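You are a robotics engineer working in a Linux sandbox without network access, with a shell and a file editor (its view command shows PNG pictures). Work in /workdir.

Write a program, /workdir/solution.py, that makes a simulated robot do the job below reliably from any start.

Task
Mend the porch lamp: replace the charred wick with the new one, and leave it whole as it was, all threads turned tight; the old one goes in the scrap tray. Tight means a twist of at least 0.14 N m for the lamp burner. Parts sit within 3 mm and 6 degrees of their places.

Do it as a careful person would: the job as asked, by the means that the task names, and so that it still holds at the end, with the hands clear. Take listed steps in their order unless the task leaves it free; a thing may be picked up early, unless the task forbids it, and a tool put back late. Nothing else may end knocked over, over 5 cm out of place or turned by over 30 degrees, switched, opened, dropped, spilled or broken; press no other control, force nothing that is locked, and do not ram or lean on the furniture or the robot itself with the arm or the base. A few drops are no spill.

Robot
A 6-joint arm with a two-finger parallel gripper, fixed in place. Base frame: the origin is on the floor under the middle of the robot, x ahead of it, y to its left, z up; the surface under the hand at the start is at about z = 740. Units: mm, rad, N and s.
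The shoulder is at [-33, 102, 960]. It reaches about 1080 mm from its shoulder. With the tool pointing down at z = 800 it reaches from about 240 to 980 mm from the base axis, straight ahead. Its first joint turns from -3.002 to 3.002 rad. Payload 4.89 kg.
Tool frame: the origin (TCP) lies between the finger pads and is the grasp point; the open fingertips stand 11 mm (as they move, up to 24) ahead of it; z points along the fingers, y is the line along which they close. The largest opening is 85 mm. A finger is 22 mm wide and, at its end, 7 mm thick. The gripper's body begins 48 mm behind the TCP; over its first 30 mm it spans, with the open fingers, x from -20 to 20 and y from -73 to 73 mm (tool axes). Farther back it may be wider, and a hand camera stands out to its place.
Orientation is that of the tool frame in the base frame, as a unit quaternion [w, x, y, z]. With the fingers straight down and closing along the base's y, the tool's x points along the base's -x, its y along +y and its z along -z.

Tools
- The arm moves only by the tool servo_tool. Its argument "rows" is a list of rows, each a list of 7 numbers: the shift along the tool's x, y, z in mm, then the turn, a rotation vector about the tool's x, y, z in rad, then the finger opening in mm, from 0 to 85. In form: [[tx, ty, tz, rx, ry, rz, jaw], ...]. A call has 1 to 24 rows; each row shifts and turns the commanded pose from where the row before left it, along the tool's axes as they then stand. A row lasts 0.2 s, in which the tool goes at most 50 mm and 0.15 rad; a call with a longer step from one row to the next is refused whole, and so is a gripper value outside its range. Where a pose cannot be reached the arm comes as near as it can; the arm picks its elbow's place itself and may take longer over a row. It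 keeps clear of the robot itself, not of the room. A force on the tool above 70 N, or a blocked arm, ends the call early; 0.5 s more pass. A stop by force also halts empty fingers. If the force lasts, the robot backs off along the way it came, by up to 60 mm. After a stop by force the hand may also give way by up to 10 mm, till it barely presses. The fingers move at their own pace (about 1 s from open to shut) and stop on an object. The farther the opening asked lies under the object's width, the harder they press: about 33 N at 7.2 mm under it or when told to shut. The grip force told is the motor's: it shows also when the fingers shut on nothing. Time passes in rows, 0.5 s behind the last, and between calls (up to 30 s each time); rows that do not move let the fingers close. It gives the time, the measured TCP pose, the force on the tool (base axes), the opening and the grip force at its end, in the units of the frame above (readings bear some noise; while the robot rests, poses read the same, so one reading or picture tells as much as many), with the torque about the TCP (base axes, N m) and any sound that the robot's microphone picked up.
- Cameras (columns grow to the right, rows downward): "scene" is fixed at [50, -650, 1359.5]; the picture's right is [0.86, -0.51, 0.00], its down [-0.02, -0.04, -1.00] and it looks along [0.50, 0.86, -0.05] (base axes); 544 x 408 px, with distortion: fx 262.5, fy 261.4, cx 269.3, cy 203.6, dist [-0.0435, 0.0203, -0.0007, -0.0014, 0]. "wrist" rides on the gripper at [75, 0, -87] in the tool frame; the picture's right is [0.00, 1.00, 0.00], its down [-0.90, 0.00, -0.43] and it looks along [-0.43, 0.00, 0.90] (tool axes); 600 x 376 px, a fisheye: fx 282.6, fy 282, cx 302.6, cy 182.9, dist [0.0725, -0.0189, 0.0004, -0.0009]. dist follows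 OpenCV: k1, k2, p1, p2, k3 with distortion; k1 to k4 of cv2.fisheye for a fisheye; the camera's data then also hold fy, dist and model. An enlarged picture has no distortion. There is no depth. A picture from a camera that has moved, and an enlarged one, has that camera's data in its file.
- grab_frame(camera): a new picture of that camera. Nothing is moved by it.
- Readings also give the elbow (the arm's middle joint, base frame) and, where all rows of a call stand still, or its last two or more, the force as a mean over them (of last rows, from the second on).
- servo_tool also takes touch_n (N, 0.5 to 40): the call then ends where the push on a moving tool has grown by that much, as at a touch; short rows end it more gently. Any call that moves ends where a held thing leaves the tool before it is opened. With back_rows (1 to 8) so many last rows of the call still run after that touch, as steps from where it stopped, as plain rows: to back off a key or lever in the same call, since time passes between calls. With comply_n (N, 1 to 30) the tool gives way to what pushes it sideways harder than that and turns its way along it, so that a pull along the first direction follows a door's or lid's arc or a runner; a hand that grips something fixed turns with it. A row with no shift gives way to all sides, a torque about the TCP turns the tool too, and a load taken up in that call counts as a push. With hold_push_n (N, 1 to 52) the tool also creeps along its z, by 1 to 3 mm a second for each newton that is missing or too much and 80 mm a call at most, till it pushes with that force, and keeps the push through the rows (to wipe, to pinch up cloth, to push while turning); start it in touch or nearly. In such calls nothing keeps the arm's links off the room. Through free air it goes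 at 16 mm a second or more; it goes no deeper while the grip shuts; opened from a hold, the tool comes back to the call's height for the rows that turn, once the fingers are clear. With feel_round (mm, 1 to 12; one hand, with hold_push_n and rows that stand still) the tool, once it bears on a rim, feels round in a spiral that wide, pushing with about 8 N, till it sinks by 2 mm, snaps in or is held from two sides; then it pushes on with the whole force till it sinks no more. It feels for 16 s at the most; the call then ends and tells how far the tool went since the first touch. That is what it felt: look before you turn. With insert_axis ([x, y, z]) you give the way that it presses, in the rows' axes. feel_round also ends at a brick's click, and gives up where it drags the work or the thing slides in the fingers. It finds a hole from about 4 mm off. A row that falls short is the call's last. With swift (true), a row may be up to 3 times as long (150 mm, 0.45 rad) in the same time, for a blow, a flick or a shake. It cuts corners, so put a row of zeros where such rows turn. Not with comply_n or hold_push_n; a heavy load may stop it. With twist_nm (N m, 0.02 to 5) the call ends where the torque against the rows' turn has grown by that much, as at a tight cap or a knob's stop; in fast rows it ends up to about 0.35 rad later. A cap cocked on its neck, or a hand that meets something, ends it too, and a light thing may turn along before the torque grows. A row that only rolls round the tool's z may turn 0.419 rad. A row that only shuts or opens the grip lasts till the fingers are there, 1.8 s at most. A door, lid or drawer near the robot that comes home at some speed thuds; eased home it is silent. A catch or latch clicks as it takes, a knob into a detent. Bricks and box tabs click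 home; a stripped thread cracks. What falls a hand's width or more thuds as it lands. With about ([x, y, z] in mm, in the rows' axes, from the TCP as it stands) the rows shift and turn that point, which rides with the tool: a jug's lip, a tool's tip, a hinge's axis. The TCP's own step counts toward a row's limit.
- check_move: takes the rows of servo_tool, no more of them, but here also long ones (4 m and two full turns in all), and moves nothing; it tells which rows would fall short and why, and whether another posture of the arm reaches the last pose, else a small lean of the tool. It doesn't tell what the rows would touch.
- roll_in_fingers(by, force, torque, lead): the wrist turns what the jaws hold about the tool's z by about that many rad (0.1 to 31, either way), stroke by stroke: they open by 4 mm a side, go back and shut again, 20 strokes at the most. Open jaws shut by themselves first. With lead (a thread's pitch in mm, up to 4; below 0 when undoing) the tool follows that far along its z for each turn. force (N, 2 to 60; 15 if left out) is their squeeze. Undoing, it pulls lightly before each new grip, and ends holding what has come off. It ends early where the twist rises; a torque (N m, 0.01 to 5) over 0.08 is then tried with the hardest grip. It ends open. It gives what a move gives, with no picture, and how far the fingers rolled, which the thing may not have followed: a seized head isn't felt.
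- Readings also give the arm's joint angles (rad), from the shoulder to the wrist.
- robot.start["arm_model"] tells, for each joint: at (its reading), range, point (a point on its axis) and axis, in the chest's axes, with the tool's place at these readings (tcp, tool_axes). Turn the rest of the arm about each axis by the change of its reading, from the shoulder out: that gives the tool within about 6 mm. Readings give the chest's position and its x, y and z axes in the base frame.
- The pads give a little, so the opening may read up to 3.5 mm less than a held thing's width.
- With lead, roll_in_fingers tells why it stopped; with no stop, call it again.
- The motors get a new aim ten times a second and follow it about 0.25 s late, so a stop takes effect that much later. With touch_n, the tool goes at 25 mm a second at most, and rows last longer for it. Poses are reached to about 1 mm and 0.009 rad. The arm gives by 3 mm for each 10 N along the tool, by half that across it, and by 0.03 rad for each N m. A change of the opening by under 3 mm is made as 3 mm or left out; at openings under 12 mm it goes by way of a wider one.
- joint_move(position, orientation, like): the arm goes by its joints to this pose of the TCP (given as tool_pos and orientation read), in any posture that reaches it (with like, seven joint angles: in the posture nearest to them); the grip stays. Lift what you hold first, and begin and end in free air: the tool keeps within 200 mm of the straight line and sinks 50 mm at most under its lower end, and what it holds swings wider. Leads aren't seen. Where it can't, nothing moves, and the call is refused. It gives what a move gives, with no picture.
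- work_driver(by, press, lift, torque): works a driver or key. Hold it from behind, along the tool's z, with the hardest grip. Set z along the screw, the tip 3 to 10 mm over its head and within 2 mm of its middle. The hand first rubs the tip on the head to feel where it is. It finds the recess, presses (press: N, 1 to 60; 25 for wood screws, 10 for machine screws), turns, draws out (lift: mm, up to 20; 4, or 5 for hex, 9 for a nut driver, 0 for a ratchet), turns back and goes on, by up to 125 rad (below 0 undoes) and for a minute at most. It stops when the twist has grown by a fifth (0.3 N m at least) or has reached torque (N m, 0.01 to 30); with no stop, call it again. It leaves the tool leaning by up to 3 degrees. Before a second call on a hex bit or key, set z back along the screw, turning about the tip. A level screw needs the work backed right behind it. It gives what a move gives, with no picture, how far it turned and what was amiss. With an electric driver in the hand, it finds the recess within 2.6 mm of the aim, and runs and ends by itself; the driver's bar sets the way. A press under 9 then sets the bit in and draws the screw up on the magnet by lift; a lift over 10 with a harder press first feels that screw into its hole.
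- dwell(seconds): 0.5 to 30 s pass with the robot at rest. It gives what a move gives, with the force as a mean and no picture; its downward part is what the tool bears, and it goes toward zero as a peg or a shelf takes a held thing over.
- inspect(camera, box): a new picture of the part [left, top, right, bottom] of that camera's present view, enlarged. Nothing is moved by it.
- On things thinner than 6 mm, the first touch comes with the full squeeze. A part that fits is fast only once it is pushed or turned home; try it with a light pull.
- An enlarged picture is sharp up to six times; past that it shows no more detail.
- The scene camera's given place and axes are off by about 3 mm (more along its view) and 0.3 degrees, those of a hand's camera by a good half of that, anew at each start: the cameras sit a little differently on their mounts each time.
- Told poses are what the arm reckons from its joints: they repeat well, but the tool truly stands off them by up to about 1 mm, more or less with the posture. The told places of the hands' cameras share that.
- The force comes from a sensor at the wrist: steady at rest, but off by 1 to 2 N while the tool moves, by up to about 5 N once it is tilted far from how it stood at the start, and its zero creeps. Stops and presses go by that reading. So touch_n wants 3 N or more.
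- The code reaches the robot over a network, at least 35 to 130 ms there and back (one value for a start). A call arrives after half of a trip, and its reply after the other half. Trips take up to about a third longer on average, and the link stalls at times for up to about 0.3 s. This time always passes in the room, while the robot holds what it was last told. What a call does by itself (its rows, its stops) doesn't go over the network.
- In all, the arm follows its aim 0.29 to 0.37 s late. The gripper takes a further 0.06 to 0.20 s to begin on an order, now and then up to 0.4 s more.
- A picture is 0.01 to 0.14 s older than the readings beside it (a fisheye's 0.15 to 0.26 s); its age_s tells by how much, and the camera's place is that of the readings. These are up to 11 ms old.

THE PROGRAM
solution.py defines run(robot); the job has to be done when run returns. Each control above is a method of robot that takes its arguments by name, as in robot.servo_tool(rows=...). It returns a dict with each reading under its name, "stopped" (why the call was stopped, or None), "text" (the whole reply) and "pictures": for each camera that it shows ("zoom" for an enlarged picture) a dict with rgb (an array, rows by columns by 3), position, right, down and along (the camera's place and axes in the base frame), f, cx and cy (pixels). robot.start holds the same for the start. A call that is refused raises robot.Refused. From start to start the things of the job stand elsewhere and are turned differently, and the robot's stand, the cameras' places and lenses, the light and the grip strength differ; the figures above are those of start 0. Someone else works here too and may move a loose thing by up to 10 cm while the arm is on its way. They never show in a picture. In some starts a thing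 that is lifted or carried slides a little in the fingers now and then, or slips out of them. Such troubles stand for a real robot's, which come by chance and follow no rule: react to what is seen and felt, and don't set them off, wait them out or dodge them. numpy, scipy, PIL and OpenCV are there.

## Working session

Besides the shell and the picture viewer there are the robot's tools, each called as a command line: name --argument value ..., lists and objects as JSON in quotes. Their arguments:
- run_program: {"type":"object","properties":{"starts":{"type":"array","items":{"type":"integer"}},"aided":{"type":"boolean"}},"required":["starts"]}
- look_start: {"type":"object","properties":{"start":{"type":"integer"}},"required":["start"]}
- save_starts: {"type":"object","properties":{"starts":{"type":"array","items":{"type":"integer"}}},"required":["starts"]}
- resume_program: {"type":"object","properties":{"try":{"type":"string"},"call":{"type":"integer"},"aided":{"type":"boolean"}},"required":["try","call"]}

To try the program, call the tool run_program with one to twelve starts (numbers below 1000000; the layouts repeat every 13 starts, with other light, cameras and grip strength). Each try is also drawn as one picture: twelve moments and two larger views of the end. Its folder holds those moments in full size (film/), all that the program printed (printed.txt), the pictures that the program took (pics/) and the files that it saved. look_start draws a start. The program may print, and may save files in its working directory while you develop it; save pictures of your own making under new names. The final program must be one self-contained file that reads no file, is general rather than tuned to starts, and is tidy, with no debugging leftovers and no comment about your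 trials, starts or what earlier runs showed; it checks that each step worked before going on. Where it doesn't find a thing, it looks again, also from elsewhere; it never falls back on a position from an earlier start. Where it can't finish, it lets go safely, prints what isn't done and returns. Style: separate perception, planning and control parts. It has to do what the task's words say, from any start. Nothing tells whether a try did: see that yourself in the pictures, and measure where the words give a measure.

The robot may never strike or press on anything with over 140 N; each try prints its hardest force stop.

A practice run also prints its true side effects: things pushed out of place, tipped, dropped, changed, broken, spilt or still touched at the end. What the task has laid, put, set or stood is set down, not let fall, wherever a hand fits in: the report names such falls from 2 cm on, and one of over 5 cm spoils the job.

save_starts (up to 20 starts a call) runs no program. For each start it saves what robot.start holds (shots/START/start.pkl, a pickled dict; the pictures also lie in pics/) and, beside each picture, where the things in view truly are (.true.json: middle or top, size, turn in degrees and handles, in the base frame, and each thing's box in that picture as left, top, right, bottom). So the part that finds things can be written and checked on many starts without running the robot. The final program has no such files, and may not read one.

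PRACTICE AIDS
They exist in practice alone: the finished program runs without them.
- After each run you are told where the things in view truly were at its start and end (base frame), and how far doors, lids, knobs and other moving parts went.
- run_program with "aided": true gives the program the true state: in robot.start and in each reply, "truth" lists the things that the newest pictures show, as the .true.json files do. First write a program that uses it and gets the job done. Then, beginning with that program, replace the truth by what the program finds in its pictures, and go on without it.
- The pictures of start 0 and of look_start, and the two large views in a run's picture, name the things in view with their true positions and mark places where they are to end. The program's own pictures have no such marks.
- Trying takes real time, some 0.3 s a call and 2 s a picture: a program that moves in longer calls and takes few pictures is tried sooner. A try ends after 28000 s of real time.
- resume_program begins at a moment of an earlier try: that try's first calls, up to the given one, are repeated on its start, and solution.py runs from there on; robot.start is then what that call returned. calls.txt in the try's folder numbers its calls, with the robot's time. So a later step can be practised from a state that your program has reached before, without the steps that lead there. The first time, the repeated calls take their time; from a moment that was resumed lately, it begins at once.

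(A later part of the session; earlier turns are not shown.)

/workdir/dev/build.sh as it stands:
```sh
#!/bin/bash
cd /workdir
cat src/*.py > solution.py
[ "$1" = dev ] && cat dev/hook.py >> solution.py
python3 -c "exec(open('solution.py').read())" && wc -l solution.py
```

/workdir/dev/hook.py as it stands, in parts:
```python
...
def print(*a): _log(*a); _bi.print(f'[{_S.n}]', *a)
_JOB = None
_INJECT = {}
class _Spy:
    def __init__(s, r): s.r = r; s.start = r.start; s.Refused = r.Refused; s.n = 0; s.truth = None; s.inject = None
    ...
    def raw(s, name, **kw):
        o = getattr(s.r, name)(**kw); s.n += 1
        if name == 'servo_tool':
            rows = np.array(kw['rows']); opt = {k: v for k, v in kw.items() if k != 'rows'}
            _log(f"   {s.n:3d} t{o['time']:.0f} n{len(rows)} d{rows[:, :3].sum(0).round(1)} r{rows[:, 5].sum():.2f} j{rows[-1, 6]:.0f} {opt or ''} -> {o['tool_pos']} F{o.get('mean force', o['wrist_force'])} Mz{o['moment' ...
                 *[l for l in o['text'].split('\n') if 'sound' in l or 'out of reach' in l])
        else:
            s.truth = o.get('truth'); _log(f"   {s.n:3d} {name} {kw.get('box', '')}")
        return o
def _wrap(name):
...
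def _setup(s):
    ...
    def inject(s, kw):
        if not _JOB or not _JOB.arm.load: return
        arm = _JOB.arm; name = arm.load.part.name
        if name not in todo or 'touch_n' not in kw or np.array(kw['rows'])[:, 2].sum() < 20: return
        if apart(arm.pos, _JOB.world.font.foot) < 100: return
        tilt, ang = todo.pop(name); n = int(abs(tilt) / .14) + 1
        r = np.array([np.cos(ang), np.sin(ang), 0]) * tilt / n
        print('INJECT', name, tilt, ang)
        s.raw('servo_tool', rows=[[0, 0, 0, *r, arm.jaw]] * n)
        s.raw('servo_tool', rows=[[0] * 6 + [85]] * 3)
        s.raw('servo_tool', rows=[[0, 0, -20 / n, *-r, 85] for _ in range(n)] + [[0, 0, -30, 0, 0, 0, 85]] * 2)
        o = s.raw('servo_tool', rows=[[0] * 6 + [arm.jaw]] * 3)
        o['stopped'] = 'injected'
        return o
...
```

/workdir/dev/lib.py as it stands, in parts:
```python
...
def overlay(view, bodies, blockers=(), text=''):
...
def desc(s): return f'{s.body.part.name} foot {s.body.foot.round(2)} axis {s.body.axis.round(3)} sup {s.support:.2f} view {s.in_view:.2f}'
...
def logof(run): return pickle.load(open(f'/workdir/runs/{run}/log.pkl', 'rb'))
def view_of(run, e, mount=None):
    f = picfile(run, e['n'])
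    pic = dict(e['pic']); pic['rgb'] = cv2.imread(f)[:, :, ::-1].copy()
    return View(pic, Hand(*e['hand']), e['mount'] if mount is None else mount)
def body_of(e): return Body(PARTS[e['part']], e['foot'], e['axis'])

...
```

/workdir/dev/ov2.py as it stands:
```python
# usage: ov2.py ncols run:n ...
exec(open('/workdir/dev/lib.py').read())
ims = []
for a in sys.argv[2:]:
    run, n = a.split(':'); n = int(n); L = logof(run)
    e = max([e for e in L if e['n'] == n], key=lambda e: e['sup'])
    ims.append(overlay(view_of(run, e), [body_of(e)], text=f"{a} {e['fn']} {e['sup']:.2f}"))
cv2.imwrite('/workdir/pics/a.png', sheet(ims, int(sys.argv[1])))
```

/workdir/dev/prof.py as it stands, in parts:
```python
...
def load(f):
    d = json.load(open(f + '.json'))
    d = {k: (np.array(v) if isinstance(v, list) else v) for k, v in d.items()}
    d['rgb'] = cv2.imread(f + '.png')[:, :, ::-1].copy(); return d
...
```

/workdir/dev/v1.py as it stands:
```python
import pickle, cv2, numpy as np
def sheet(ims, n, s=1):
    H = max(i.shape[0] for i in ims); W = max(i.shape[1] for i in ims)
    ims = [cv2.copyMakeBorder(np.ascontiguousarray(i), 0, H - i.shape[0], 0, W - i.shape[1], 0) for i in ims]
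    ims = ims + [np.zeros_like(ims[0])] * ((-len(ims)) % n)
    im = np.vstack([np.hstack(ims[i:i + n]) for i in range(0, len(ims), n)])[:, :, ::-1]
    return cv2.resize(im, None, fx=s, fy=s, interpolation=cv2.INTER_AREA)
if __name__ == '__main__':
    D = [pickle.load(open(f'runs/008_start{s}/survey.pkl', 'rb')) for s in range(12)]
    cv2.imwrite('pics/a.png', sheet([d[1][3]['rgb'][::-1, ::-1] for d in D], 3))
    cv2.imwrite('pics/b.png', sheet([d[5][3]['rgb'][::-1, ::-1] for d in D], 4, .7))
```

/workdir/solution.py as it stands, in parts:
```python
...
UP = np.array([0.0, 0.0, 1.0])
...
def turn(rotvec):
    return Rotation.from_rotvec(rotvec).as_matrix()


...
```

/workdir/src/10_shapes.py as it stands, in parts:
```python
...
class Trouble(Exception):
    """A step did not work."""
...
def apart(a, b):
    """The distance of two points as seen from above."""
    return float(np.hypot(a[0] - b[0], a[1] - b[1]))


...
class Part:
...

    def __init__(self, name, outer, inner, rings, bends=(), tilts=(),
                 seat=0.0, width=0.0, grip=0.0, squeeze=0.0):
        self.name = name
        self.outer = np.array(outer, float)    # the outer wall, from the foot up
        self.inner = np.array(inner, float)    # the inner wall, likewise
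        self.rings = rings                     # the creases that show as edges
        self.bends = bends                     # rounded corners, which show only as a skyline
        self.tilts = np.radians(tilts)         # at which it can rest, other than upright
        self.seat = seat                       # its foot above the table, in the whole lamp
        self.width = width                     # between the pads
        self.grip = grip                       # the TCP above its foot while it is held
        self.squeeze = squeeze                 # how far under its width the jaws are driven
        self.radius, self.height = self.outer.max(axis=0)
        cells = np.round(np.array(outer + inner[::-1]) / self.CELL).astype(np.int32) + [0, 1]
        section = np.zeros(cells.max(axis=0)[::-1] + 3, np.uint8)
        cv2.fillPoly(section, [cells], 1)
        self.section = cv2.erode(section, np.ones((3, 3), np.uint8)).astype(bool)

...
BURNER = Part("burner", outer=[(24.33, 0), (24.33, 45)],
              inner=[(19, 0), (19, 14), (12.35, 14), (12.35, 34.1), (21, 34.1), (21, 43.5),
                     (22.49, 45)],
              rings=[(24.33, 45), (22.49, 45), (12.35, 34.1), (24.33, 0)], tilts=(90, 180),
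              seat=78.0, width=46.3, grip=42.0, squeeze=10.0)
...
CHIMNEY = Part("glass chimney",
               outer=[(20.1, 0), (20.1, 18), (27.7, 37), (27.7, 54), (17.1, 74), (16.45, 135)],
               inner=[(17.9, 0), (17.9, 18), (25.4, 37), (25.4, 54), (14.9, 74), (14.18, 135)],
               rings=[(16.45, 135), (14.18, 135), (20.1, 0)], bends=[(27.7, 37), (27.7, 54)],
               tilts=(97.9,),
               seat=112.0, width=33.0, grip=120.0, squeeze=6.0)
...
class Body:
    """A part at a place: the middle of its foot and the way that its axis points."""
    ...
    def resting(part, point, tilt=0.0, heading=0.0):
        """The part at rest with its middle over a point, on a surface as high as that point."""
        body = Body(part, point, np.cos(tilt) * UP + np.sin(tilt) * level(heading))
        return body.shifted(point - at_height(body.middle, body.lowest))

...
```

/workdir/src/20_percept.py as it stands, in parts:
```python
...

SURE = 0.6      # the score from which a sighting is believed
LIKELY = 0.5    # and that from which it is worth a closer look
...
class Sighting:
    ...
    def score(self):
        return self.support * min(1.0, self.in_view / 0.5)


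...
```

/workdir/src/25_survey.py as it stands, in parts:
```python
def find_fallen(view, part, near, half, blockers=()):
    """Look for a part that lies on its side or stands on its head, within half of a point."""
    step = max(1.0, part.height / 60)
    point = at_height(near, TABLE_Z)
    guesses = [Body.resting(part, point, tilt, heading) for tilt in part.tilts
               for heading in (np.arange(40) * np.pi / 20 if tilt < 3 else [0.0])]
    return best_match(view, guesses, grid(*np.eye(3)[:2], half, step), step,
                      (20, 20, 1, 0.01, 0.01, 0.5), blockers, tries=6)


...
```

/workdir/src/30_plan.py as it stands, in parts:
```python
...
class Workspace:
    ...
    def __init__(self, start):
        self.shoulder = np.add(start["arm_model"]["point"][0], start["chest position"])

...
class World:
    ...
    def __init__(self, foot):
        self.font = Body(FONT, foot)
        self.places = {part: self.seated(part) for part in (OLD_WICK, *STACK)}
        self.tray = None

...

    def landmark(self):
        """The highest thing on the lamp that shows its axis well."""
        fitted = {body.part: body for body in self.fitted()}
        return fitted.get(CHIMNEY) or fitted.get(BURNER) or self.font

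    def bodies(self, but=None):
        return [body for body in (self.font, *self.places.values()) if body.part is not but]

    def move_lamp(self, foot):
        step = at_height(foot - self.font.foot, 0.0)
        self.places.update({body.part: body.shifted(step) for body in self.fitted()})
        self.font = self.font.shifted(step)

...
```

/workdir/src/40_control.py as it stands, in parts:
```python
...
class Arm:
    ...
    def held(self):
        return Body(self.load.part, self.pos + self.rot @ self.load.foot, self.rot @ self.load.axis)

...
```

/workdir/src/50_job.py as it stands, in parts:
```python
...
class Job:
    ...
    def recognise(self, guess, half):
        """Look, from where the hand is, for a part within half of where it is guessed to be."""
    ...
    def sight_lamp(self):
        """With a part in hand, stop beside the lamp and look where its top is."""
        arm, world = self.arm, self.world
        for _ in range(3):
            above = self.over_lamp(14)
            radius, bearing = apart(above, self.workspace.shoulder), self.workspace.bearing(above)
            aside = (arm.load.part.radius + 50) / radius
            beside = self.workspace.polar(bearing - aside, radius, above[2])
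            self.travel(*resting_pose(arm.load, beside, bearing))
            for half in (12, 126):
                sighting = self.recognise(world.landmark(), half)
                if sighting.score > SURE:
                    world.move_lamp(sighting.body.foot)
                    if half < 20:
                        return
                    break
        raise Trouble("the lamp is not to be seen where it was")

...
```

```bash
cd /workdir; awk '/INJECT enamel/{f=1} f' runs/022_start3/log.txt | grep "^#\|^  \*\|^INJ" | grep -v "find_in_hand\|# pick\|# set_down\|# insert\|font" | cut -c1-175 | head -70
```

```text
INJECT enamel shade 0.4 1.0
# take_off enamel shade
  * find_upright enamel shade mid [555.61 341.66 764.06] foot_z 740.0 ax [-0.0, 0.0, 1.0] sup 0.09 view 0.98 (0.2s)  TRUE [549.0, 335.0, 764.0] yaw -1.0 tilt 0
  * find_upright enamel shade mid [549.87 334.92 764.25] foot_z 740.2 ax [0.003, -0.002, 1.0] sup 0.94 view 1.00 (0.8s)  TRUE [549.0, 335.0, 764.0] yaw -1.0 tilt 0
  * find_upright enamel shade mid [549.76 335.05 764.42] foot_z 740.3 ax [0.003, -0.002, 1.0] sup 0.97 view 1.00 (0.2s)  TRUE [549.0, 335.0, 764.0] yaw -1.0 tilt 0
# take_off glass chimney
  * find_upright glass chimney mid [664.18 506.48 919.92] foot_z 852.4 ax [0.006, -0.0, 1.0] sup 0.85 view 0.98 (0.1s)  TRUE [664.0, 507.0, 920.0] yaw 11.0 tilt 0
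INJECT glass chimney 0.7 2.5
# take_off glass chimney
  * find_upright glass chimney mid [448.78 467.89 816.57] foot_z 749.1 ax [0.001, 0.001, 1.0] sup 0.09 view 1.00 (0.2s)  TRUE [397.0, 489.0, 807.0] yaw 6.0 tilt 0
  * find_fallen glass chimney mid [438.07 468.31 765.51] foot_z 774.7 ax [0.709, -0.692, -0.137] sup 0.16 view 1.00 (0.4s)  TRUE [397.0, 489.0, 807.0] yaw 6.0 tilt 0
  * find_upright glass chimney mid [397.43 488.25 807.77] foot_z 740.3 ax [0.003, 0.004, 1.0] sup 0.90 view 1.00 (0.9s)  TRUE [397.0, 489.0, 807.0] yaw 6.0 tilt 0
  * find_upright glass chimney mid [396.91 488.49 807.59] foot_z 740.1 ax [0.005, 0.001, 1.0] sup 0.88 view 1.00 (0.5s)  TRUE [397.0, 489.0, 807.0] yaw 6.0 tilt 0
# take_off flame spreader
  * find_upright flame spreader mid [664.42 506.5  857.76] foot_z 837.8 ax [0.0, -0.0, 1.0] sup 0.99 view 0.92 (0.0s)  TRUE [664.0, 507.0, 858.0] yaw 11.0 tilt 0
INJECT flame spreader 0.7 0.5
# take_off flame spreader
  * find_upright flame spreader mid [798.2   45.84 764.03] foot_z 744.0 ax [0.0, 0.0, 1.0] sup 0.14 view 1.00 (0.0s)  
  * find_fallen flame spreader mid [804.75  65.63 750.32] foot_z 743.1 ax [0.659, 0.661, 0.359] sup 0.40 view 1.00 (0.4s)  
  * find_upright flame spreader mid [806.48 -44.6  759.99] foot_z 740.0 ax [0.0, -0.0, 1.0] sup 0.56 view 0.50 (0.3s)  TRUE [812.0, -52.0, 760.0] yaw 16.0 tilt 180
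  * find_fallen flame spreader mid [807.19  62.92 750.37] foot_z 743.3 ax [0.662, 0.661, 0.354] sup 0.41 view 1.00 (1.3s)  TRUE [812.0, -52.0, 760.0] yaw 16.0 tilt 180
  * find_upright flame spreader mid [795.72 -53.33 769.  ] foot_z 749.0 ax [-0.001, 0.0, 1.0] sup 0.27 view 1.00 (0.0s)  TRUE [812.0, -52.0, 760.0] yaw 16.0 tilt 180
  * find_fallen flame spreader mid [812.09 -52.43 759.87] foot_z 779.9 ax [0.012, 0.001, -1.0] sup 0.89 view 1.00 (0.4s)  TRUE [812.0, -52.0, 760.0] yaw 16.0 tilt 180
# take_off burner
  * find_upright burner mid [664.25 506.45 841.01] foot_z 818.5 ax [0.003, -0.002, 1.0] sup 0.93 view 0.94 (0.3s)  TRUE [664.0, 507.0, 841.0] yaw 11.0 tilt 0
# unscrew burner
INJECT burner 0.9 1.57
# take_off burner
  * find_upright burner mid [117.45 702.35 762.49] foot_z 740.0 ax [0.0, 0.0, 1.0] sup 0.08 view 1.00 (0.1s)  TRUE [72.0, 713.0, 762.0] yaw -18.0 tilt 0
  * find_fallen burner mid [119.17 718.9  763.97] foot_z 763.7 ax [-0.944, -0.33, 0.01] sup 0.34 view 1.00 (0.7s)  TRUE [72.0, 713.0, 762.0] yaw -18.0 tilt 0
  * find_upright burner mid [ 71.98 712.77 762.87] foot_z 740.4 ax [0.003, -0.001, 1.0] sup 0.91 view 0.88 (0.6s)  TRUE [72.0, 713.0, 762.0] yaw -18.0 tilt 0
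  * find_upright burner mid [ 71.7  712.99 762.81] foot_z 740.3 ax [0.004, -0.001, 1.0] sup 0.98 view 1.00 (0.1s)  TRUE [72.0, 713.0, 762.0] yaw -18.0 tilt 0
# scrap charred wick
  * find_upright charred wick mid [664.05 506.71 839.28] foot_z 818.4 ax [0.002, -0.002, 1.0] sup 0.98 view 0.79 (0.0s)  TRUE [664.0, 507.0, 839.0] yaw 11.0 tilt 0
# sight_tray
  * tray [736.87 312.17 740.  ] 139.7935791015625 108.33659362792969 [[734.0, 311.0, 752.0]]
INJECT charred wick 0.8 0.3
# scrap charred wick
  * find_upright charred wick mid [732.65 318.88 769.92] foot_z 749.0 ax [0.001, -0.001, 1.0] sup 0.16 view 1.00 (0.1s)  TRUE [736.0, 296.0, 765.0] yaw 13.0 tilt 0
  * find_fallen charred wick mid [738.75 330.45 751.51] foot_z 751.4 ax [-0.263, 0.965, 0.004] sup 0.57 view 1.00 (0.4s)  TRUE [736.0, 296.0, 765.0] yaw 13.0 tilt 0
  * find_upright charred wick mid [736.71 296.18 765.  ] foot_z 744.1 ax [0.001, -0.001, 1.0] sup 0.99 view 1.00 (0.3s)  TRUE [736.0, 296.0, 765.0] yaw 13.0 tilt 0
  * find_upright charred wick mid [736.8  295.98 765.45] foot_z 744.5 ax [0.003, -0.002, 1.0] sup 1.00 view 1.00 (0.1s)  TRUE [736.0, 296.0, 765.0] yaw 13.0 tilt 0
# sight_tray
  * tray [737.   312.07 740.  ] 139.53372192382812 108.9332046508789 [[734.0, 311.0, 752.0]]
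# put_on new wick
  * find_upright new wick mid [385.55 731.56 761.3 ] foot_z 740.4 ax [0.003, -0.0, 1.0] sup 0.95 view 1.00 (0.1s)  TRUE [386.0, 732.0, 761.0] yaw 93.0 tilt 0
  * foot_first [ 0. -0.  1.]
# put_on new wick
  * find_upright new wick mid [664.16 507.36 839.45] foot_z 818.6 ax [0.001, -0.002, 1.0] sup 1.00 view 0.79 (0.0s)  TRUE [664.0, 508.0, 839.0] yaw 67.0 tilt 0
# put_on burner
  * find_upright burner mid [ 71.77 713.21 762.8 ] foot_z 740.3 ax [0.003, -0.001, 1.0] sup 0.97 view 1.00 (0.1s)  TRUE [72.0, 713.0, 762.0] yaw -18.0 tilt 0
# put_on burner
  * find_upright burner mid [663.98 506.72 850.16] foot_z 827.7 ax [0.004, -0.002, 1.0] sup 0.95 view 1.00 (0.3s)  TRUE [664.0, 507.0, 850.0] yaw -67.0 tilt 0
# tighten burner
# put_on flame spreader
  * find_upright flame spreader mid [807.4  -52.6  759.99] foot_z 740.0 ax [-0.0, 0.0, 1.0] sup 0.23 view 1.00 (0.1s)  TRUE [812.0, -52.0, 760.0] yaw 16.0 tilt 180
  * find_fallen flame spreader mid [812.27 -52.94 759.8 ] foot_z 779.8 ax [0.011, 0.003, -1.0] sup 0.88 view 1.00 (0.4s)  TRUE [812.0, -52.0, 760.0] yaw 16.0 tilt 180
# turn_over flame spreader
# put_on flame spreader
  * find_upright flame spreader mid [647.08 119.96 764.04] foot_z 744.0 ax [-0.0, 0.0, 1.0] sup 0.23 view 1.00 (0.1s)  TRUE [661.0, 126.0, 760.0] yaw 33.0 tilt 180
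  * find_fallen flame spreader mid [660.97 126.25 759.89] foot_z 779.9 ax [0.01, 0.005, -1.0] sup 0.87 view 1.00 (0.4s)  TRUE [661.0, 126.0, 760.0] yaw 33.0 tilt 180
# turn_over flame spreader
# quarter_turn flame spreader 
# put_on flame spreader
  * find_upright flame spreader mid [640.64 103.35 764.  ] foot_z 744.0 ax [0.0, -0.0, 1.0] sup 0.20 view 1.00 (0.0s)  TRUE [645.0, 113.0, 754.0] yaw 114.0 tilt 92
  * find_fallen flame spreader mid [644.98 112.33 752.5 ] foot_z 752.8 ax [-0.849, -0.528, -0.014] sup 0.86 view 1.00 (0.4s)  TRUE [645.0, 113.0, 754.0] yaw 114.0 tilt 92
# turn_over flame spreader
# quarter_turn flame spreader 
# put_on flame spreader
  * find_upright flame spreader mid [614.61  92.46 759.67] foot_z 739.7 ax [-0.001, -0.002, 1.0] sup 0.93 view 1.00 (0.1s)  TRUE [614.0, 93.0, 760.0] yaw -159.0 tilt 0
```

```bash
cd /workdir; python3 - <<'E'
h=open('dev/hook.py').read()
h=h.replace('''        s.raw('servo_tool', rows=[[0] * 6 + [85]] * 3)
''','''        if tilt > 1.2:
            R = arm.rot @ turn(r * n); dz = max(arm.pos[2] - 740 - 75, 1); s.raw('servo_tool', rows=[[*(-UP * dz / 6 @ R), 0, 0, 0, arm.jaw]] * 6)
        s.raw('servo_tool', rows=[[0] * 6 + [85]] * 3)
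        if tilt > 1.2: s.raw('servo_tool', rows=[[*(UP * 25 @ R), 0, 0, 0, 85]] * 4)
''')
open('dev/hook.py','w').write(h)
E
cat > dev/t15.py <<'E'
exec(open('/workdir/dev/lib.py').read())
import collections
T=collections.defaultdict(list); F=collections.defaultdict(list)
for run in sys.argv[1:]:
    run=run.split('/')[-1]
    for e in logof(run):
        if e['fn'] in('look',) or not e['truth']: continue
        tr=[t for t in e['truth'] if t['name'] in (e['part'],'lamp '+e['part'])]
        b=body_of(e); sc=e['sup']*min(1,e['in_view']/.5)
        ok=tr and np.linalg.norm(b.middle-tr[0]['centre'])<7 and abs(np.degrees(np.arccos(b.axis[2].clip(-1,1)))-tr[0]['tilt'])<20
        if not tr and sc>.7: continue
        (T if ok else F)[e['fn'],e['part']].append((round(sc,2),run[4:],e['n']))
for k in sorted(set(T)|set(F)): print(k,len(T[k]),'true min',sorted(T[k])[:3],'| false max',sorted(F[k])[-2:])
E
python3 dev/t15.py runs/015* runs/019* runs/021* runs/022*
sh dev/build.sh dev; echo "_INJECT.update({'glass chimney': (1.5, 1.57), 'flame spreader': (1.3, 1.57), 'burner': (1.5, 1.57), 'charred wick': (1.25, 1.57)})" >> solution.py
```

```text
('find_fallen', 'burner') 0 true min [] | false max [(0.34, 'start3', 181)]
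('find_fallen', 'charred wick') 0 true min [] | false max [(0.57, 'start3', 212)]
('find_fallen', 'flame spreader') 7 true min [(0.83, 'start103', 359), (0.86, 'start3', 355), (0.87, 'start3', 340)] | false max [(0.41, 'start3', 124), (0.41, 'start3', 230)]
('find_fallen', 'glass chimney') 0 true min [] | false max [(0.16, 'start3', 78), (0.2, 'start3', 80)]
('find_fallen', 'new wick') 9 true min [(0.83, 'start104', 27), (0.85, 'start103', 26), (0.85, 'start12', 26)] | false max [(0.6, 'start8', 27)]
('find_in_hand', 'burner') 55 true min [(0.91, 'start102', 175), (0.92, 'start102', 169), (0.92, 'start102', 248)] | false max []
('find_in_hand', 'charred wick') 22 true min [(0.89, 'start104', 159), (0.9, 'start9', 166), (0.91, 'start103', 166)] | false max []
('find_in_hand', 'enamel shade') 57 true min [(0.84, 'start101', 36), (0.84, 'start103', 37), (0.84, 'start103', 445)] | false max []
('find_in_hand', 'flame spreader') 65 true min [(0.79, 'start3', 346), (0.8, 'start103', 350), (0.8, 'start3', 390)] | false max []
('find_in_hand', 'glass chimney') 59 true min [(0.7, 'start8', 61), (0.72, 'start9', 61), (0.73, 'start106', 61)] | false max []
('find_in_hand', 'new wick') 42 true min [(0.83, 'start102', 229), (0.84, 'start12', 238), (0.87, 'start101', 202)] | false max []
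('find_upright', 'burner') 68 true min [(0.88, 'start102', 108), (0.89, 'start105', 241), (0.9, 'start101', 240)] | false max [(0.08, 'start3', 181)]
('find_upright', 'charred wick') 23 true min [(0.96, 'start103', 160), (0.96, 'start12', 162), (0.98, 'start101', 162)] | false max [(0.16, 'start3', 212)]
('find_upright', 'enamel shade') 93 true min [(0.78, 'start101', 5), (0.8, 'start102', 5), (0.82, 'start105', 7)] | false max [(0.79, 'start3', 5), (0.79, 'start3', 5)]
('find_upright', 'flame spreader') 44 true min [(0.81, 'start101', 95), (0.88, 'start103', 374), (0.89, 'start101', 287)] | false max [(0.35, 'start103', 324), (0.56, 'start3', 108)]
('find_upright', 'font') 22 true min [(0.78, 'start9', 225), (0.8, 'start101', 227), (0.81, 'start105', 228)] | false max []
('find_upright', 'glass chimney') 59 true min [(0.64, 'start8', 347), (0.73, 'start8', 332), (0.74, 'start103', 443)] | false max [(0.08, 'start3', 80), (0.09, 'start3', 78)]
('find_upright', 'new wick') 30 true min [(0.78, 'start8', 27), (0.8, 'start8', 214), (0.93, 'start3', 26)] | false max [(0.19, 'start12', 190), (0.8, 'start101', 26)]
1632 solution.py
```

run_program --starts '[0]' --aided true

```text
start 0: the program ran to its end; ended at 406 s after 305 calls; force stops 0; side effects: none; picture: runs/023_start0/film.png
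truly, at the start (base frame, mm): lamp font middle [437.0, 567.0, 798.0], turned 22.0 degrees; new wick middle [407.0, 835.0, 751.0], turned 136.0 degrees; glass chimney middle [437.0, 567.0, 920.0], turned 22.0 degrees; enamel shade middle [437.0, 567.0, 916.0], turned 22.0 degrees; lamp burner middle [437.0, 567.0, 841.0], turned 22.0 degrees; scrap tray inside top [726.0, 400.0, 744.0], turned -50.0 degrees
truly, at the end (base frame, mm): lamp font middle [437.0, 567.0, 798.0], turned 22.0 degrees; new wick middle [407.0, 835.0, 751.0], turned 136.0 degrees; flame spreader middle [437.0, 567.0, 858.0], turned 22.0 degrees; glass chimney middle [105.0, 819.0, 765.0], turned -1.0 degrees; enamel shade middle [260.0, 616.0, 764.0], turned 37.0 degrees; lamp burner middle [437.0, 567.0, 841.0], turned 22.0 degrees; charred wick middle [437.0, 567.0, 839.0], turned 22.0 degrees; scrap tray inside top [726.0, 400.0, 744.0], turned -50.0 degrees
[66] INJECT glass chimney 1.5 1.57
[73] Setback: the glass chimney slipped out of the fingers.
[121] Setback: the glass chimney was not found.
[169] Setback: the glass chimney was not found.
[215] Setback: the glass chimney was not found.
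[261] Setback: the glass chimney was not found.
[304] Setback: the glass chimney was not found.
[305] Not done: take off the glass chimney; take off the flame spreader; take off the burner; put the charred wick in the scrap tray; fit the new wick; fit the burner; fit the flame spreader; fit the glass chimney; fit the enamel shade.
```

```bash
cd /workdir; awk '/INJECT glass/{f=1} f' runs/023_start0/log.txt | grep -v "n3 d\[0. 0. 0.\]" | cut -c1-190 | head -44
```

```text
INJECT glass chimney 1.5 1.57
    67 t101 n11 d[0. 0. 0.] r0.00 j27  -> [129.5, 745.7, 909.1] F[0.7, 0.3, -0.5] Mz-0.01 g32.8/18.6  out of reach, approached as far as the arm can: row 5 (row 5: joint 3 at its end (1 is a
    68 t102 n6 d[-94.4  -0.6   7.1] r0.00 j27  -> [130.1, 747.4, 906.8] F[0.3, -0.1, -1.1] Mz0.02 g32.8/19.3  out of reach, approached as far as the arm can: row 1 (row 1: joint 3 at its end
    69 t104 n3 d[0 0 0] r0.00 j85  -> [130.1, 747.5, 906.8] F[0.41, 0.12, -0.59] Mz0.01 g85.3/0.1 
    70 t106 n4 d[99.7  0.6 -7.5] r0.00 j85  -> [122.1, 668.3, 967.4] F[1.1, 0.4, -1.1] Mz-0.08 g85.3/0.1 
    71 t109 n13 d[  0.   0. -80.] r0.00 j85  -> [117.2, 620.1, 1022.6] F[1.0, -1.3, -0.5] Mz0.1 g85.3/0.0 
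    73 t112 n2 d[0. 0. 0.] r0.00 j51  -> [117.2, 620.3, 1022.5] F[1.24, -1.21, -0.28] Mz0.13 g51.2/0.1 
Setback: the glass chimney slipped out of the fingers.
# take_off glass chimney
    74 t115 n9 d[ 18.2  -0.  113.4] r-0.00 j85  -> [121.1, 660.9, 911.6] F[-0.5, 0.6, 0.4] Mz-0.01 g85.3/0.0 
    76 inspect [206, 69, 392, 255]
  * find_upright glass chimney mid [109.09 679.91 811.48] foot_z 744.0 ax [-0.001, -0.001, 1.0] sup 0.12 view 0.89 (0.2s)  TRUE [105.0, 819.0, 765.0] yaw -1.0 tilt 98
  * find_fallen glass chimney mid [105.33 675.73 765.77] foot_z 775.1 ax [0.689, -0.712, -0.139] sup 0.16 view 1.00 (0.5s)  TRUE [105.0, 819.0, 765.0] yaw -1.0 tilt 98
    78 inspect [134, 0, 464, 330]
  * find_upright glass chimney mid [110.09 772.54 816.48] foot_z 749.0 ax [-0.001, -0.0, 1.0] sup 0.27 view 0.58 (1.0s)  TRUE [105.0, 819.0, 765.0] yaw -1.0 tilt 98
  * find_fallen glass chimney mid [ 91.66 690.31 765.28] foot_z 774.4 ax [0.693, -0.709, -0.136] sup 0.22 view 0.98 (0.5s)  TRUE [105.0, 819.0, 765.0] yaw -1.0 tilt 98
# search_table glass chimney [120.79 661.24 807.5 ]
    79 t124 n14 d[ 126.5 -277.4 -299.8] r0.49 j85  -> [334.2, 413.0, 1194.8] F[0.5, 1.1, 0.0] Mz-0.04 g85.3/0.1 
    81 grab_frame 
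    83 inspect [448, 105, 538, 195]
  * find_upright glass chimney mid [ 98.3  833.5  816.51] foot_z 749.0 ax [0.001, 0.0, 1.0] sup 0.09 view 1.00 (0.2s)  TRUE [105.0, 819.0, 765.0] yaw -1.0 tilt 98
  * find_fallen glass chimney mid [103.48 819.44 764.95] foot_z 773.9 ax [-0.113, 0.985, -0.133] sup 0.33 view 1.00 (0.6s)  TRUE [105.0, 819.0, 765.0] yaw -1.0 tilt 98
    85 inspect [92, 99, 182, 189]
  * find_upright glass chimney mid [740.37 391.68 807.5 ] foot_z 740.0 ax [-0.0, -0.0, 1.0] sup 0.07 view 1.00 (0.2s)  TRUE [105.0, 819.0, 765.0] yaw -1.0 tilt 98
  * find_fallen glass chimney mid [730.16 403.63 765.73] foot_z 775.2 ax [-0.503, 0.853, -0.14] sup 0.27 view 1.00 (0.6s)  TRUE [105.0, 819.0, 765.0] yaw -1.0 tilt 98
    87 inspect [92, 99, 182, 189]
  * find_upright glass chimney mid [740.46 391.68 807.5 ] foot_z 740.0 ax [0.0, 0.0, 1.0] sup 0.07 view 1.00 (0.2s)  TRUE [105.0, 819.0, 765.0] yaw -1.0 tilt 98
  * find_fallen glass chimney mid [731.94 404.62 765.42] foot_z 774.5 ax [-0.546, 0.827, -0.135] sup 0.26 view 1.00 (0.6s)  TRUE [105.0, 819.0, 765.0] yaw -1.0 tilt 98
    88 t134 n7 d[  6.3 195.4  -1.9] r-0.38 j85  -> [152.1, 486.5, 1194.7] F[0.3, -0.7, -1.0] Mz-0.01 g85.3/0.0 
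    90 grab_frame 
    92 inspect [305, 142, 395, 232]
  * find_upright glass chimney mid [116.47 814.08 811.48] foot_z 744.0 ax [0.002, -0.001, 1.0] sup 0.12 view 1.00 (0.2s)  TRUE [105.0, 819.0, 765.0] yaw -1.0 tilt 98
  * find_fallen glass chimney mid [101.06 819.39 764.11] foot_z 772.8 ax [-0.147, 0.981, -0.128] sup 0.37 view 1.00 (0.9s)  TRUE [105.0, 819.0, 765.0] yaw -1.0 tilt 98
    94 inspect [0, 36, 90, 126]
  * find_upright glass chimney mid [719.05 384.66 811.51] foot_z 744.0 ax [0.0, 0.0, 1.0] sup 0.12 view 1.00 (0.2s)  TRUE [105.0, 819.0, 765.0] yaw -1.0 tilt 98
  * find_fallen glass chimney mid [726.93 368.14 765.24] foot_z 774.3 ax [0.692, -0.709, -0.135] sup 0.25 view 1.00 (0.6s)  TRUE [105.0, 819.0, 765.0] yaw -1.0 tilt 98
    96 inspect [0, 0, 90, 90]
  * find_upright glass chimney mid [743.11 233.12 811.5 ] foot_z 744.0 ax [-0.0, 0.0, 1.0] sup 0.14 view 0.39 (0.2s)  TRUE [105.0, 819.0, 765.0] yaw -1.0 tilt 98
  * find_fallen glass chimney mid [733.98 256.51 765.8 ] foot_z 775.2 ax [-0.195, 0.971, -0.139] sup 0.22 view 0.87 (0.6s)  TRUE [105.0, 819.0, 765.0] yaw -1.0 tilt 98
    98 inspect [0, 35, 90, 125]
  * find_upright glass chimney mid [722.82 387.16 807.52] foot_z 740.0 ax [0.001, 0.001, 1.0] sup 0.14 view 1.00 (0.2s)  TRUE [105.0, 819.0, 765.0] yaw -1.0 tilt 98
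  * find_fallen glass chimney mid [708.3  390.37 765.59] foot_z 775.0 ax [0.553, -0.822, -0.139] sup 0.27 view 1.00 (0.5s)  TRUE [105.0, 819.0, 765.0] yaw -1.0 tilt 98
    99 t146 n8 d[ -56.5 -209.8    7.7] r0.39 j85  -> [370.2, 467.4, 1194.5] F[0.8, 0.6, -0.5] Mz-0.02 g85.3/0.0 
   100 t147 n2 d[ 1.1  0.1 -0.5] r0.00 j85  -> [369.3, 466.5, 1195.2] F[-0.2, 0.8, -0.7] Mz0.0 g85.3/0.0 
```

```bash
cd /workdir; python3 dev/ov2.py 2 023_start0:83 023_start0:92
```

```text
(no output)
```

View /workdir/pics/a.png

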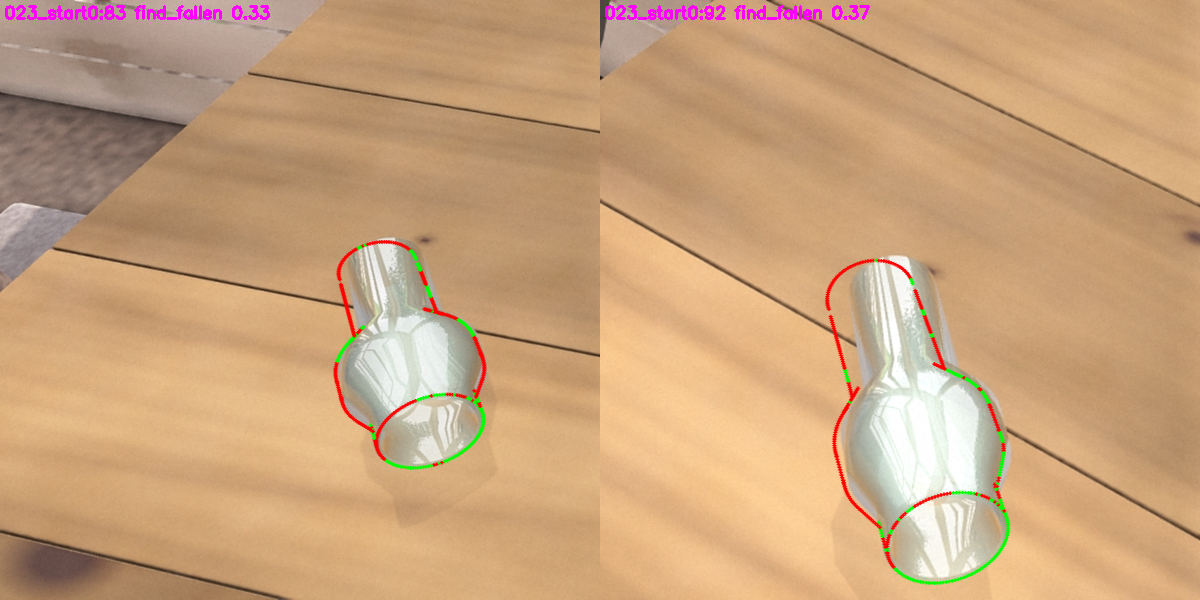

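```bash
cd /workdir; python3 - <<'E'
s=open('src/25_survey.py').read()
s=s.replace('''    guesses = [Body.resting(part, point, tilt, heading) for tilt in part.tilts
               for heading in (np.arange(40) * np.pi / 20 if tilt < 3 else [0.0])]
''','''    headings = np.linspace(0, 2 * np.pi, int(part.height), endpoint=False)
    guesses = [Body.resting(part, point, tilt, heading) for tilt in part.tilts
               for heading in (headings if tilt < 3 else [0.0])]
''')
open('src/25_survey.py','w').write(s)
E
cat > dev/t16.py <<'E'
exec(open('/workdir/dev/lib.py').read())
run='023_start0'; ims=[]
for e in logof(run):
    if e['fn']=='find_fallen' and apart(body_of(e).middle,(105,819))<15 and e['n']<175:
        v=view_of(run,e); t=time.time(); s=find_fallen(v,CHIMNEY,body_of(e).middle+[9,7,0],36); print(e['n'],round(e['sup'],2),desc(s),round(time.time()-t,1)); ims.append(overlay(v,[s.body]))
cv2.imwrite('pics/a.png',sheet(ims[:3],3,.7))
E
python3 dev/t16.py
```

```text
83 0.33 glass chimney foot [111.65 750.52 777.11] axis [-0.082  0.987 -0.139] sup 0.79 view 1.00 1.6
92 0.37 glass chimney foot [110.5  749.83 777.79] axis [-0.08   0.987 -0.141] sup 0.82 view 1.00 1.2
104 0.38 glass chimney foot [112.74 749.94 777.89] axis [-0.084  0.986 -0.141] sup 0.76 view 1.00 1.6
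115 0.28 glass chimney foot [113.86 749.08 777.91] axis [-0.083  0.987 -0.139] sup 0.74 view 1.00 1.7
133 0.35 glass chimney foot [112.38 749.56 777.91] axis [-0.082  0.987 -0.14 ] sup 0.79 view 1.00 1.6
144 0.34 glass chimney foot [110.22 749.51 777.52] axis [-0.079  0.987 -0.141] sup 0.84 view 1.00 1.2
153 0.4 glass chimney foot [112.52 749.95 778.02] axis [-0.084  0.987 -0.141] sup 0.75 view 1.00 1.5
165 0.4 glass chimney foot [113.66 748.6  777.86] axis [-0.084  0.987 -0.14 ] sup 0.71 view 1.00 1.5
```

View /workdir/pics/a.png

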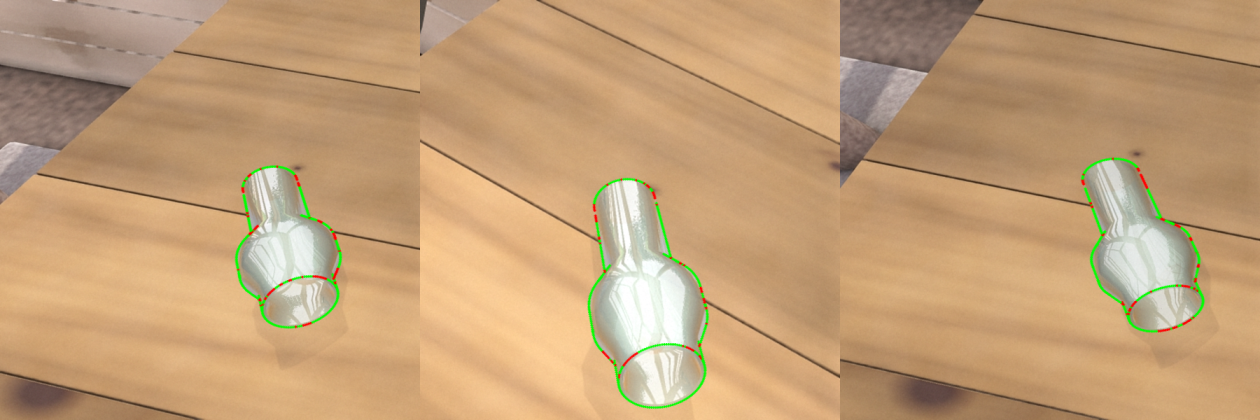

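```bash
cd /workdir; sh dev/build.sh dev; echo "_INJECT.update({'glass chimney': (1.5, 1.57), 'flame spreader': (1.3, 1.57), 'burner': (1.5, 1.57), 'charred wick': (1.25, 1.57)})" >> solution.py
```

```text
1633 solution.py
```

run_program --starts '[0]' --aided true

```text
start 0: the program ran to its end; ended at 984 s after 575 calls; force stops 0; side effects: none; picture: runs/024_start0/film.png
truly, at the start (base frame, mm): lamp font middle [437.0, 567.0, 798.0], turned 22.0 degrees; new wick middle [407.0, 835.0, 751.0], turned 136.0 degrees; glass chimney middle [437.0, 567.0, 920.0], turned 22.0 degrees; enamel shade middle [437.0, 567.0, 916.0], turned 22.0 degrees; lamp burner middle [437.0, 567.0, 841.0], turned 22.0 degrees; scrap tray inside top [726.0, 400.0, 744.0], turned -50.0 degrees
truly, at the end (base frame, mm): lamp font middle [437.0, 568.0, 798.0], turned 21.0 degrees; flame spreader middle [437.0, 568.0, 858.0], turned -76.0 degrees; glass chimney middle [438.0, 568.0, 920.0], turned -156.0 degrees; enamel shade middle [438.0, 568.0, 916.0], turned 22.0 degrees; lamp burner middle [437.0, 568.0, 841.0], turned -178.0 degrees; charred wick middle [738.0, 405.0, 755.0], turned -63.0 degrees; scrap tray inside top [726.0, 400.0, 744.0], turned -50.0 degrees
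[63] INJECT glass chimney 1.5 1.57
[70] Setback: the glass chimney slipped out of the fingers.
[100] INJECT flame spreader 1.3 1.57
[107] Setback: the flame spreader slipped out of the fingers.
[191] INJECT burner 1.5 1.57
[198] Setback: the burner slipped out of the fingers.
[224] INJECT charred wick 1.25 1.57
[231] Setback: the charred wick slipped out of the fingers.
[575] The lamp is mended.
```

```bash
cd /workdir; awk '/INJECT glass/{f=1} f' runs/024_start0/log.txt | grep "^#\|^  \*\|^INJ" | grep -v "find_in_hand\|# pick\|# set_down\|# insert\|font\|sup 0.[0-4]\|foot_first" | cut -c1-165 | head -80
```

```text
INJECT glass chimney 1.5 1.57
# take_off glass chimney
# search_table glass chimney [130.13 660.19 807.5 ]
  * find_fallen glass chimney mid [122.81 818.25 768.98] foot_z 778.4 ax [-0.244, 0.96, -0.139] sup 0.79 view 1.00 (1.8s)  TRUE [121.0, 821.0, 765.0] yaw 9.0 tilt 98
  * find_fallen glass chimney mid [120.71 821.33 763.73] foot_z 772.4 ax [-0.243, 0.962, -0.129] sup 0.71 view 0.95 (1.1s)  TRUE [121.0, 821.0, 765.0] yaw 9.0 tilt 9
# take_off flame spreader
  * find_upright flame spreader mid [436.31 567.54 857.7 ] foot_z 837.7 ax [0.0, -0.0, 1.0] sup 0.98 view 0.91 (0.0s)  TRUE [437.0, 567.0, 858.0] yaw 22.0 tilt 0
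INJECT flame spreader 1.3 1.57
# take_off flame spreader
# search_table flame spreader [498.25 404.35 760.  ]
  * find_fallen flame spreader mid [461.76 356.57 753.53] foot_z 753.7 ax [0.73, 0.683, -0.009] sup 0.65 view 1.00 (1.3s)  TRUE [462.0, 356.0, 754.0] yaw 136.0 tilt 
  * find_fallen flame spreader mid [461.95 356.11 753.19] foot_z 753.7 ax [0.73, 0.683, -0.025] sup 0.81 view 1.00 (0.5s)  TRUE [462.0, 356.0, 754.0] yaw 136.0 tilt 
# take_off burner
  * find_upright burner mid [436.57 567.39 840.71] foot_z 818.2 ax [-0.0, -0.001, 1.0] sup 0.97 view 0.94 (0.3s)  TRUE [437.0, 567.0, 841.0] yaw 22.0 tilt 0
# unscrew burner
INJECT burner 1.5 1.57
# take_off burner
  * find_fallen burner mid [ 71.5  629.83 763.24] foot_z 763.2 ax [0.037, 0.999, 0.003] sup 0.96 view 1.00 (1.6s)  TRUE [72.0, 630.0, 763.0] yaw -2.0 tilt 90
  * find_fallen burner mid [ 71.27 630.16 763.09] foot_z 763.0 ax [0.037, 0.999, 0.002] sup 0.94 view 1.00 (0.6s)  TRUE [72.0, 630.0, 763.0] yaw -2.0 tilt 90
# scrap charred wick
  * find_upright charred wick mid [436.33 567.42 839.37] foot_z 818.5 ax [0.0, -0.001, 1.0] sup 0.97 view 0.79 (0.0s)  TRUE [437.0, 568.0, 839.0] yaw 22.0 tilt 0
# sight_tray
  * tray [727.74 401.21 740.  ] 139.9716796875 109.66207885742188 [[726.0, 400.0, 752.0]]
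INJECT charred wick 1.25 1.57
# scrap charred wick
  * find_upright charred wick mid [724.51 398.12 769.58] foot_z 748.7 ax [-0.001, 0.001, 1.0] sup 0.53 view 0.64 (0.4s)  TRUE [738.0, 405.0, 755.0] yaw -63.0 tilt 90
  * find_fallen charred wick mid [738.01 405.23 754.74] foot_z 754.6 ax [0.895, 0.447, 0.005] sup 0.95 view 1.00 (0.3s)  TRUE [738.0, 405.0, 755.0] yaw -63.0 tilt 90
# sight_tray
  * tray [727.71 400.99 740.  ] 140.45974731445312 109.73088073730469 [[726.0, 400.0, 752.0]]
# put_on new wick
  * find_fallen new wick mid [406.48 834.38 750.86] foot_z 750.8 ax [0.7, 0.714, 0.004] sup 0.94 view 1.00 (0.3s)  TRUE [407.0, 835.0, 751.0] yaw 136.0 tilt 90
# turn_over new wick
# put_on new wick
  * find_fallen new wick mid [668.32 206.2  750.98] foot_z 751.0 ax [-0.783, -0.622, -0.002] sup 0.95 view 1.00 (0.4s)  TRUE [669.0, 206.0, 751.0] yaw -51.0 tilt 90
# turn_over new wick
# quarter_turn new wick 
# put_on new wick
  * find_upright new wick mid [643.11 186.04 761.25] foot_z 740.4 ax [-0.0, -0.0, 1.0] sup 0.98 view 1.00 (0.1s)  TRUE [643.0, 186.0, 761.0] yaw -96.0 tilt 0
# put_on new wick
  * find_upright new wick mid [437.11 567.57 839.26] foot_z 818.4 ax [0.0, -0.001, 1.0] sup 0.97 view 0.79 (0.0s)  TRUE [438.0, 568.0, 839.0] yaw -58.0 tilt 0
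# put_on burner
  * find_fallen burner mid [ 71.17 630.07 762.93] foot_z 762.9 ax [0.038, 0.999, 0.002] sup 0.93 view 1.00 (0.7s)  TRUE [72.0, 630.0, 763.0] yaw -2.0 tilt 90
# turn_over burner
# put_on burner
  * find_fallen burner mid [668.53 206.33 763.15] foot_z 763.2 ax [-0.779, -0.627, -0.001] sup 0.91 view 1.00 (0.7s)  TRUE [669.0, 206.0, 763.0] yaw 129.0 tilt 90
# turn_over burner
# quarter_turn burner 
# put_on burner
  * find_upright burner mid [664.61 203.83 762.49] foot_z 740.0 ax [-0.002, -0.0, 1.0] sup 0.97 view 1.00 (0.2s)  TRUE [665.0, 203.0, 762.0] yaw 147.0 tilt 0
# put_on burner
  * find_upright burner mid [436.56 567.72 849.59] foot_z 827.1 ax [-0.001, -0.003, 1.0] sup 0.95 view 1.00 (0.4s)  TRUE [437.0, 568.0, 850.0] yaw -177.0 tilt 0
# tighten burner
# put_on flame spreader
  * find_fallen flame spreader mid [462.07 355.92 753.15] foot_z 753.7 ax [0.731, 0.682, -0.025] sup 0.83 view 1.00 (0.5s)  TRUE [462.0, 356.0, 754.0] yaw 136.0 tilt
# turn_over flame spreader
# put_on flame spreader
  * find_fallen flame spreader mid [668.74 206.47 752.53] foot_z 752.8 ax [-0.779, -0.627, -0.013] sup 0.83 view 1.00 (0.5s)  TRUE [669.0, 206.0, 753.0] yaw -48.0 ti
# turn_over flame spreader
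# quarter_turn flame spreader 
# put_on flame spreader
  * find_upright flame spreader mid [639.69 183.69 759.44] foot_z 739.4 ax [-0.002, -0.0, 1.0] sup 0.98 view 1.00 (0.1s)  TRUE [640.0, 184.0, 760.0] yaw -114.0 tilt 
  * find_upright burner mid [436.86 567.8  841.18] foot_z 818.7 ax [-0.0, -0.002, 1.0] sup 0.96 view 0.91 (0.4s)  TRUE [437.0, 568.0, 841.0] yaw -178.0 tilt 0
# put_on flame spreader
  * find_upright flame spreader mid [436.65 567.91 857.57] foot_z 837.6 ax [-0.0, -0.0, 1.0] sup 1.00 view 0.92 (0.0s)  TRUE [437.0, 568.0, 858.0] yaw -76.0 tilt 0
# put_on glass chimney
  * find_fallen glass chimney mid [120.61 821.07 763.83] foot_z 772.6 ax [-0.243, 0.961, -0.13] sup 0.73 view 0.89 (1.2s)  TRUE [121.0, 821.0, 765.0] yaw 9.0 tilt 98
# turn_over glass chimney
# put_on glass chimney
  * find_fallen glass chimney mid [667.81 204.83 764.1 ] foot_z 773.5 ax [-0.771, -0.621, -0.139] sup 0.80 view 0.93 (1.2s)  TRUE [668.0, 205.0, 765.0] yaw 123.0 til
# turn_over glass chimney
# quarter_turn glass chimney 
# put_on glass chimney
  * find_upright glass chimney mid [630.1  177.91 807.55] foot_z 740.0 ax [0.002, 0.0, 1.0] sup 0.94 view 1.00 (0.3s)  TRUE [631.0, 178.0, 807.0] yaw 165.0 tilt 0
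  * find_upright burner mid [436.66 567.7  841.55] foot_z 819.1 ax [0.001, -0.002, 1.0] sup 0.95 view 0.92 (0.6s)  TRUE [437.0, 568.0, 841.0] yaw -178.0 tilt 0
# put_on glass chimney
  * find_upright glass chimney mid [437.18 567.22 919.63] foot_z 852.1 ax [0.001, 0.001, 1.0] sup 0.92 view 0.97 (0.1s)  TRUE [438.0, 568.0, 920.0] yaw -156.0 tilt 0
# put_on enamel shade
  * find_upright enamel shade mid [258.76 606.57 763.92] foot_z 739.8 ax [0.0, -0.001, 1.0] sup 0.94 view 1.00 (0.2s)  TRUE [259.0, 606.0, 764.0] yaw 37.0 tilt 0
  * find_upright glass chimney mid [437.61 568.19 919.57] foot_z 852.1 ax [0.003, 0.0, 1.0] sup 0.81 view 0.76 (0.7s)  TRUE [438.0, 568.0, 920.0] yaw -156.0 tilt 0
# put_on enamel shade
```

```bash
cd /workdir; python3 - <<'E'
s=open('src/10_shapes.py').read()
s=s.replace('''    def __init__(self, name, outer, inner, rings, bends=(), tilts=(),
''','''    def __init__(self, name, outer, inner, rings, bends=(), clarity=1.0, tilts=(),
''')
s=s.replace('''        self.tilts = np.radians(tilts) ''','''        self.clarity = clarity                 # how well its edges show
        self.tilts = np.radians(tilts) ''')
s=s.replace('''               tilts=(97.9,),''','''               clarity=0.85, tilts=(97.9,),''')
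open('src/10_shapes.py','w').write(s)
s=open('src/20_percept.py').read()
s=s.replace('SURE = 0.6      #','SURE = 0.65     #')
s=s.replace('''return self.support * min(1.0, self.in_view / 0.5)''','''return self.support / self.body.part.clarity * min(1.0, self.in_view / 0.5)''')
open('src/20_percept.py','w').write(s)
s=open('src/30_plan.py').read()
old=s[s.index('    def landmark(self)'):s.index('    def bodies(self')]
new='''    def landmarks(self):
        """What shows the lamp's axis well, the highest first."""
        fitted = {body.part: body for body in self.fitted()}
        return [fitted[part] for part in (CHIMNEY, BURNER) if part in fitted] + [self.font]

'''
s=s.replace(old,new)
open('src/30_plan.py','w').write(s)
s=open('src/50_job.py').read()
old=s[s.index('            for half in (12, 126):'):s.index('        raise Trouble("the lamp is not to be seen')]
new='''            sightings = (self.recognise(landmark, half)
                         for half in (12, 126) for landmark in world.landmarks())
            sighting = next((each for each in sightings if each.score > SURE), None)
            if sighting:
                world.move_lamp(sighting.body.foot)
                if apart(sighting.body.foot, above) < 15:
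                    return
'''
s=s.replace(old,new)
open('src/50_job.py','w').write(s)
h=open('dev/hook.py').read()
h=h.replace('''        o = getattr(s.r, name)(**kw); s.n += 1
''','''        o = getattr(s.r, name)(**kw); s.n += 1
        for t in o.get('truth') or []:
            if 'centre' not in t: continue
            old = _SEEN.get(t['name']); _SEEN[t['name']] = (t['centre'], s.n)
            if old and apart(old[0], t['centre']) > 15 and old[1] > _HELD.get(t['name'].replace('lamp ', ''), -9) + 3: print('MOVED', t['name'], old, t['centre'])
        if _JOB and _JOB.arm.load: _HELD[_JOB.arm.load.part.name] = s.n + 1
        if 'left the tool' in (o.get('stopped') or ''): print('LOST at', o['tool_pos'], 'foot', _JOB.arm.held.lowest if _JOB.arm.load else '', 'dz', np.array(kw['rows'])[:, :3].sum(0).round())
''')
h=h.replace('_INJECT = {}\n','_INJECT = {}; _SEEN = {}; _HELD = {}\n')
open('dev/hook.py','w').write(h)
E
sh dev/build.sh dev
```

```text
1640 solution.py
```

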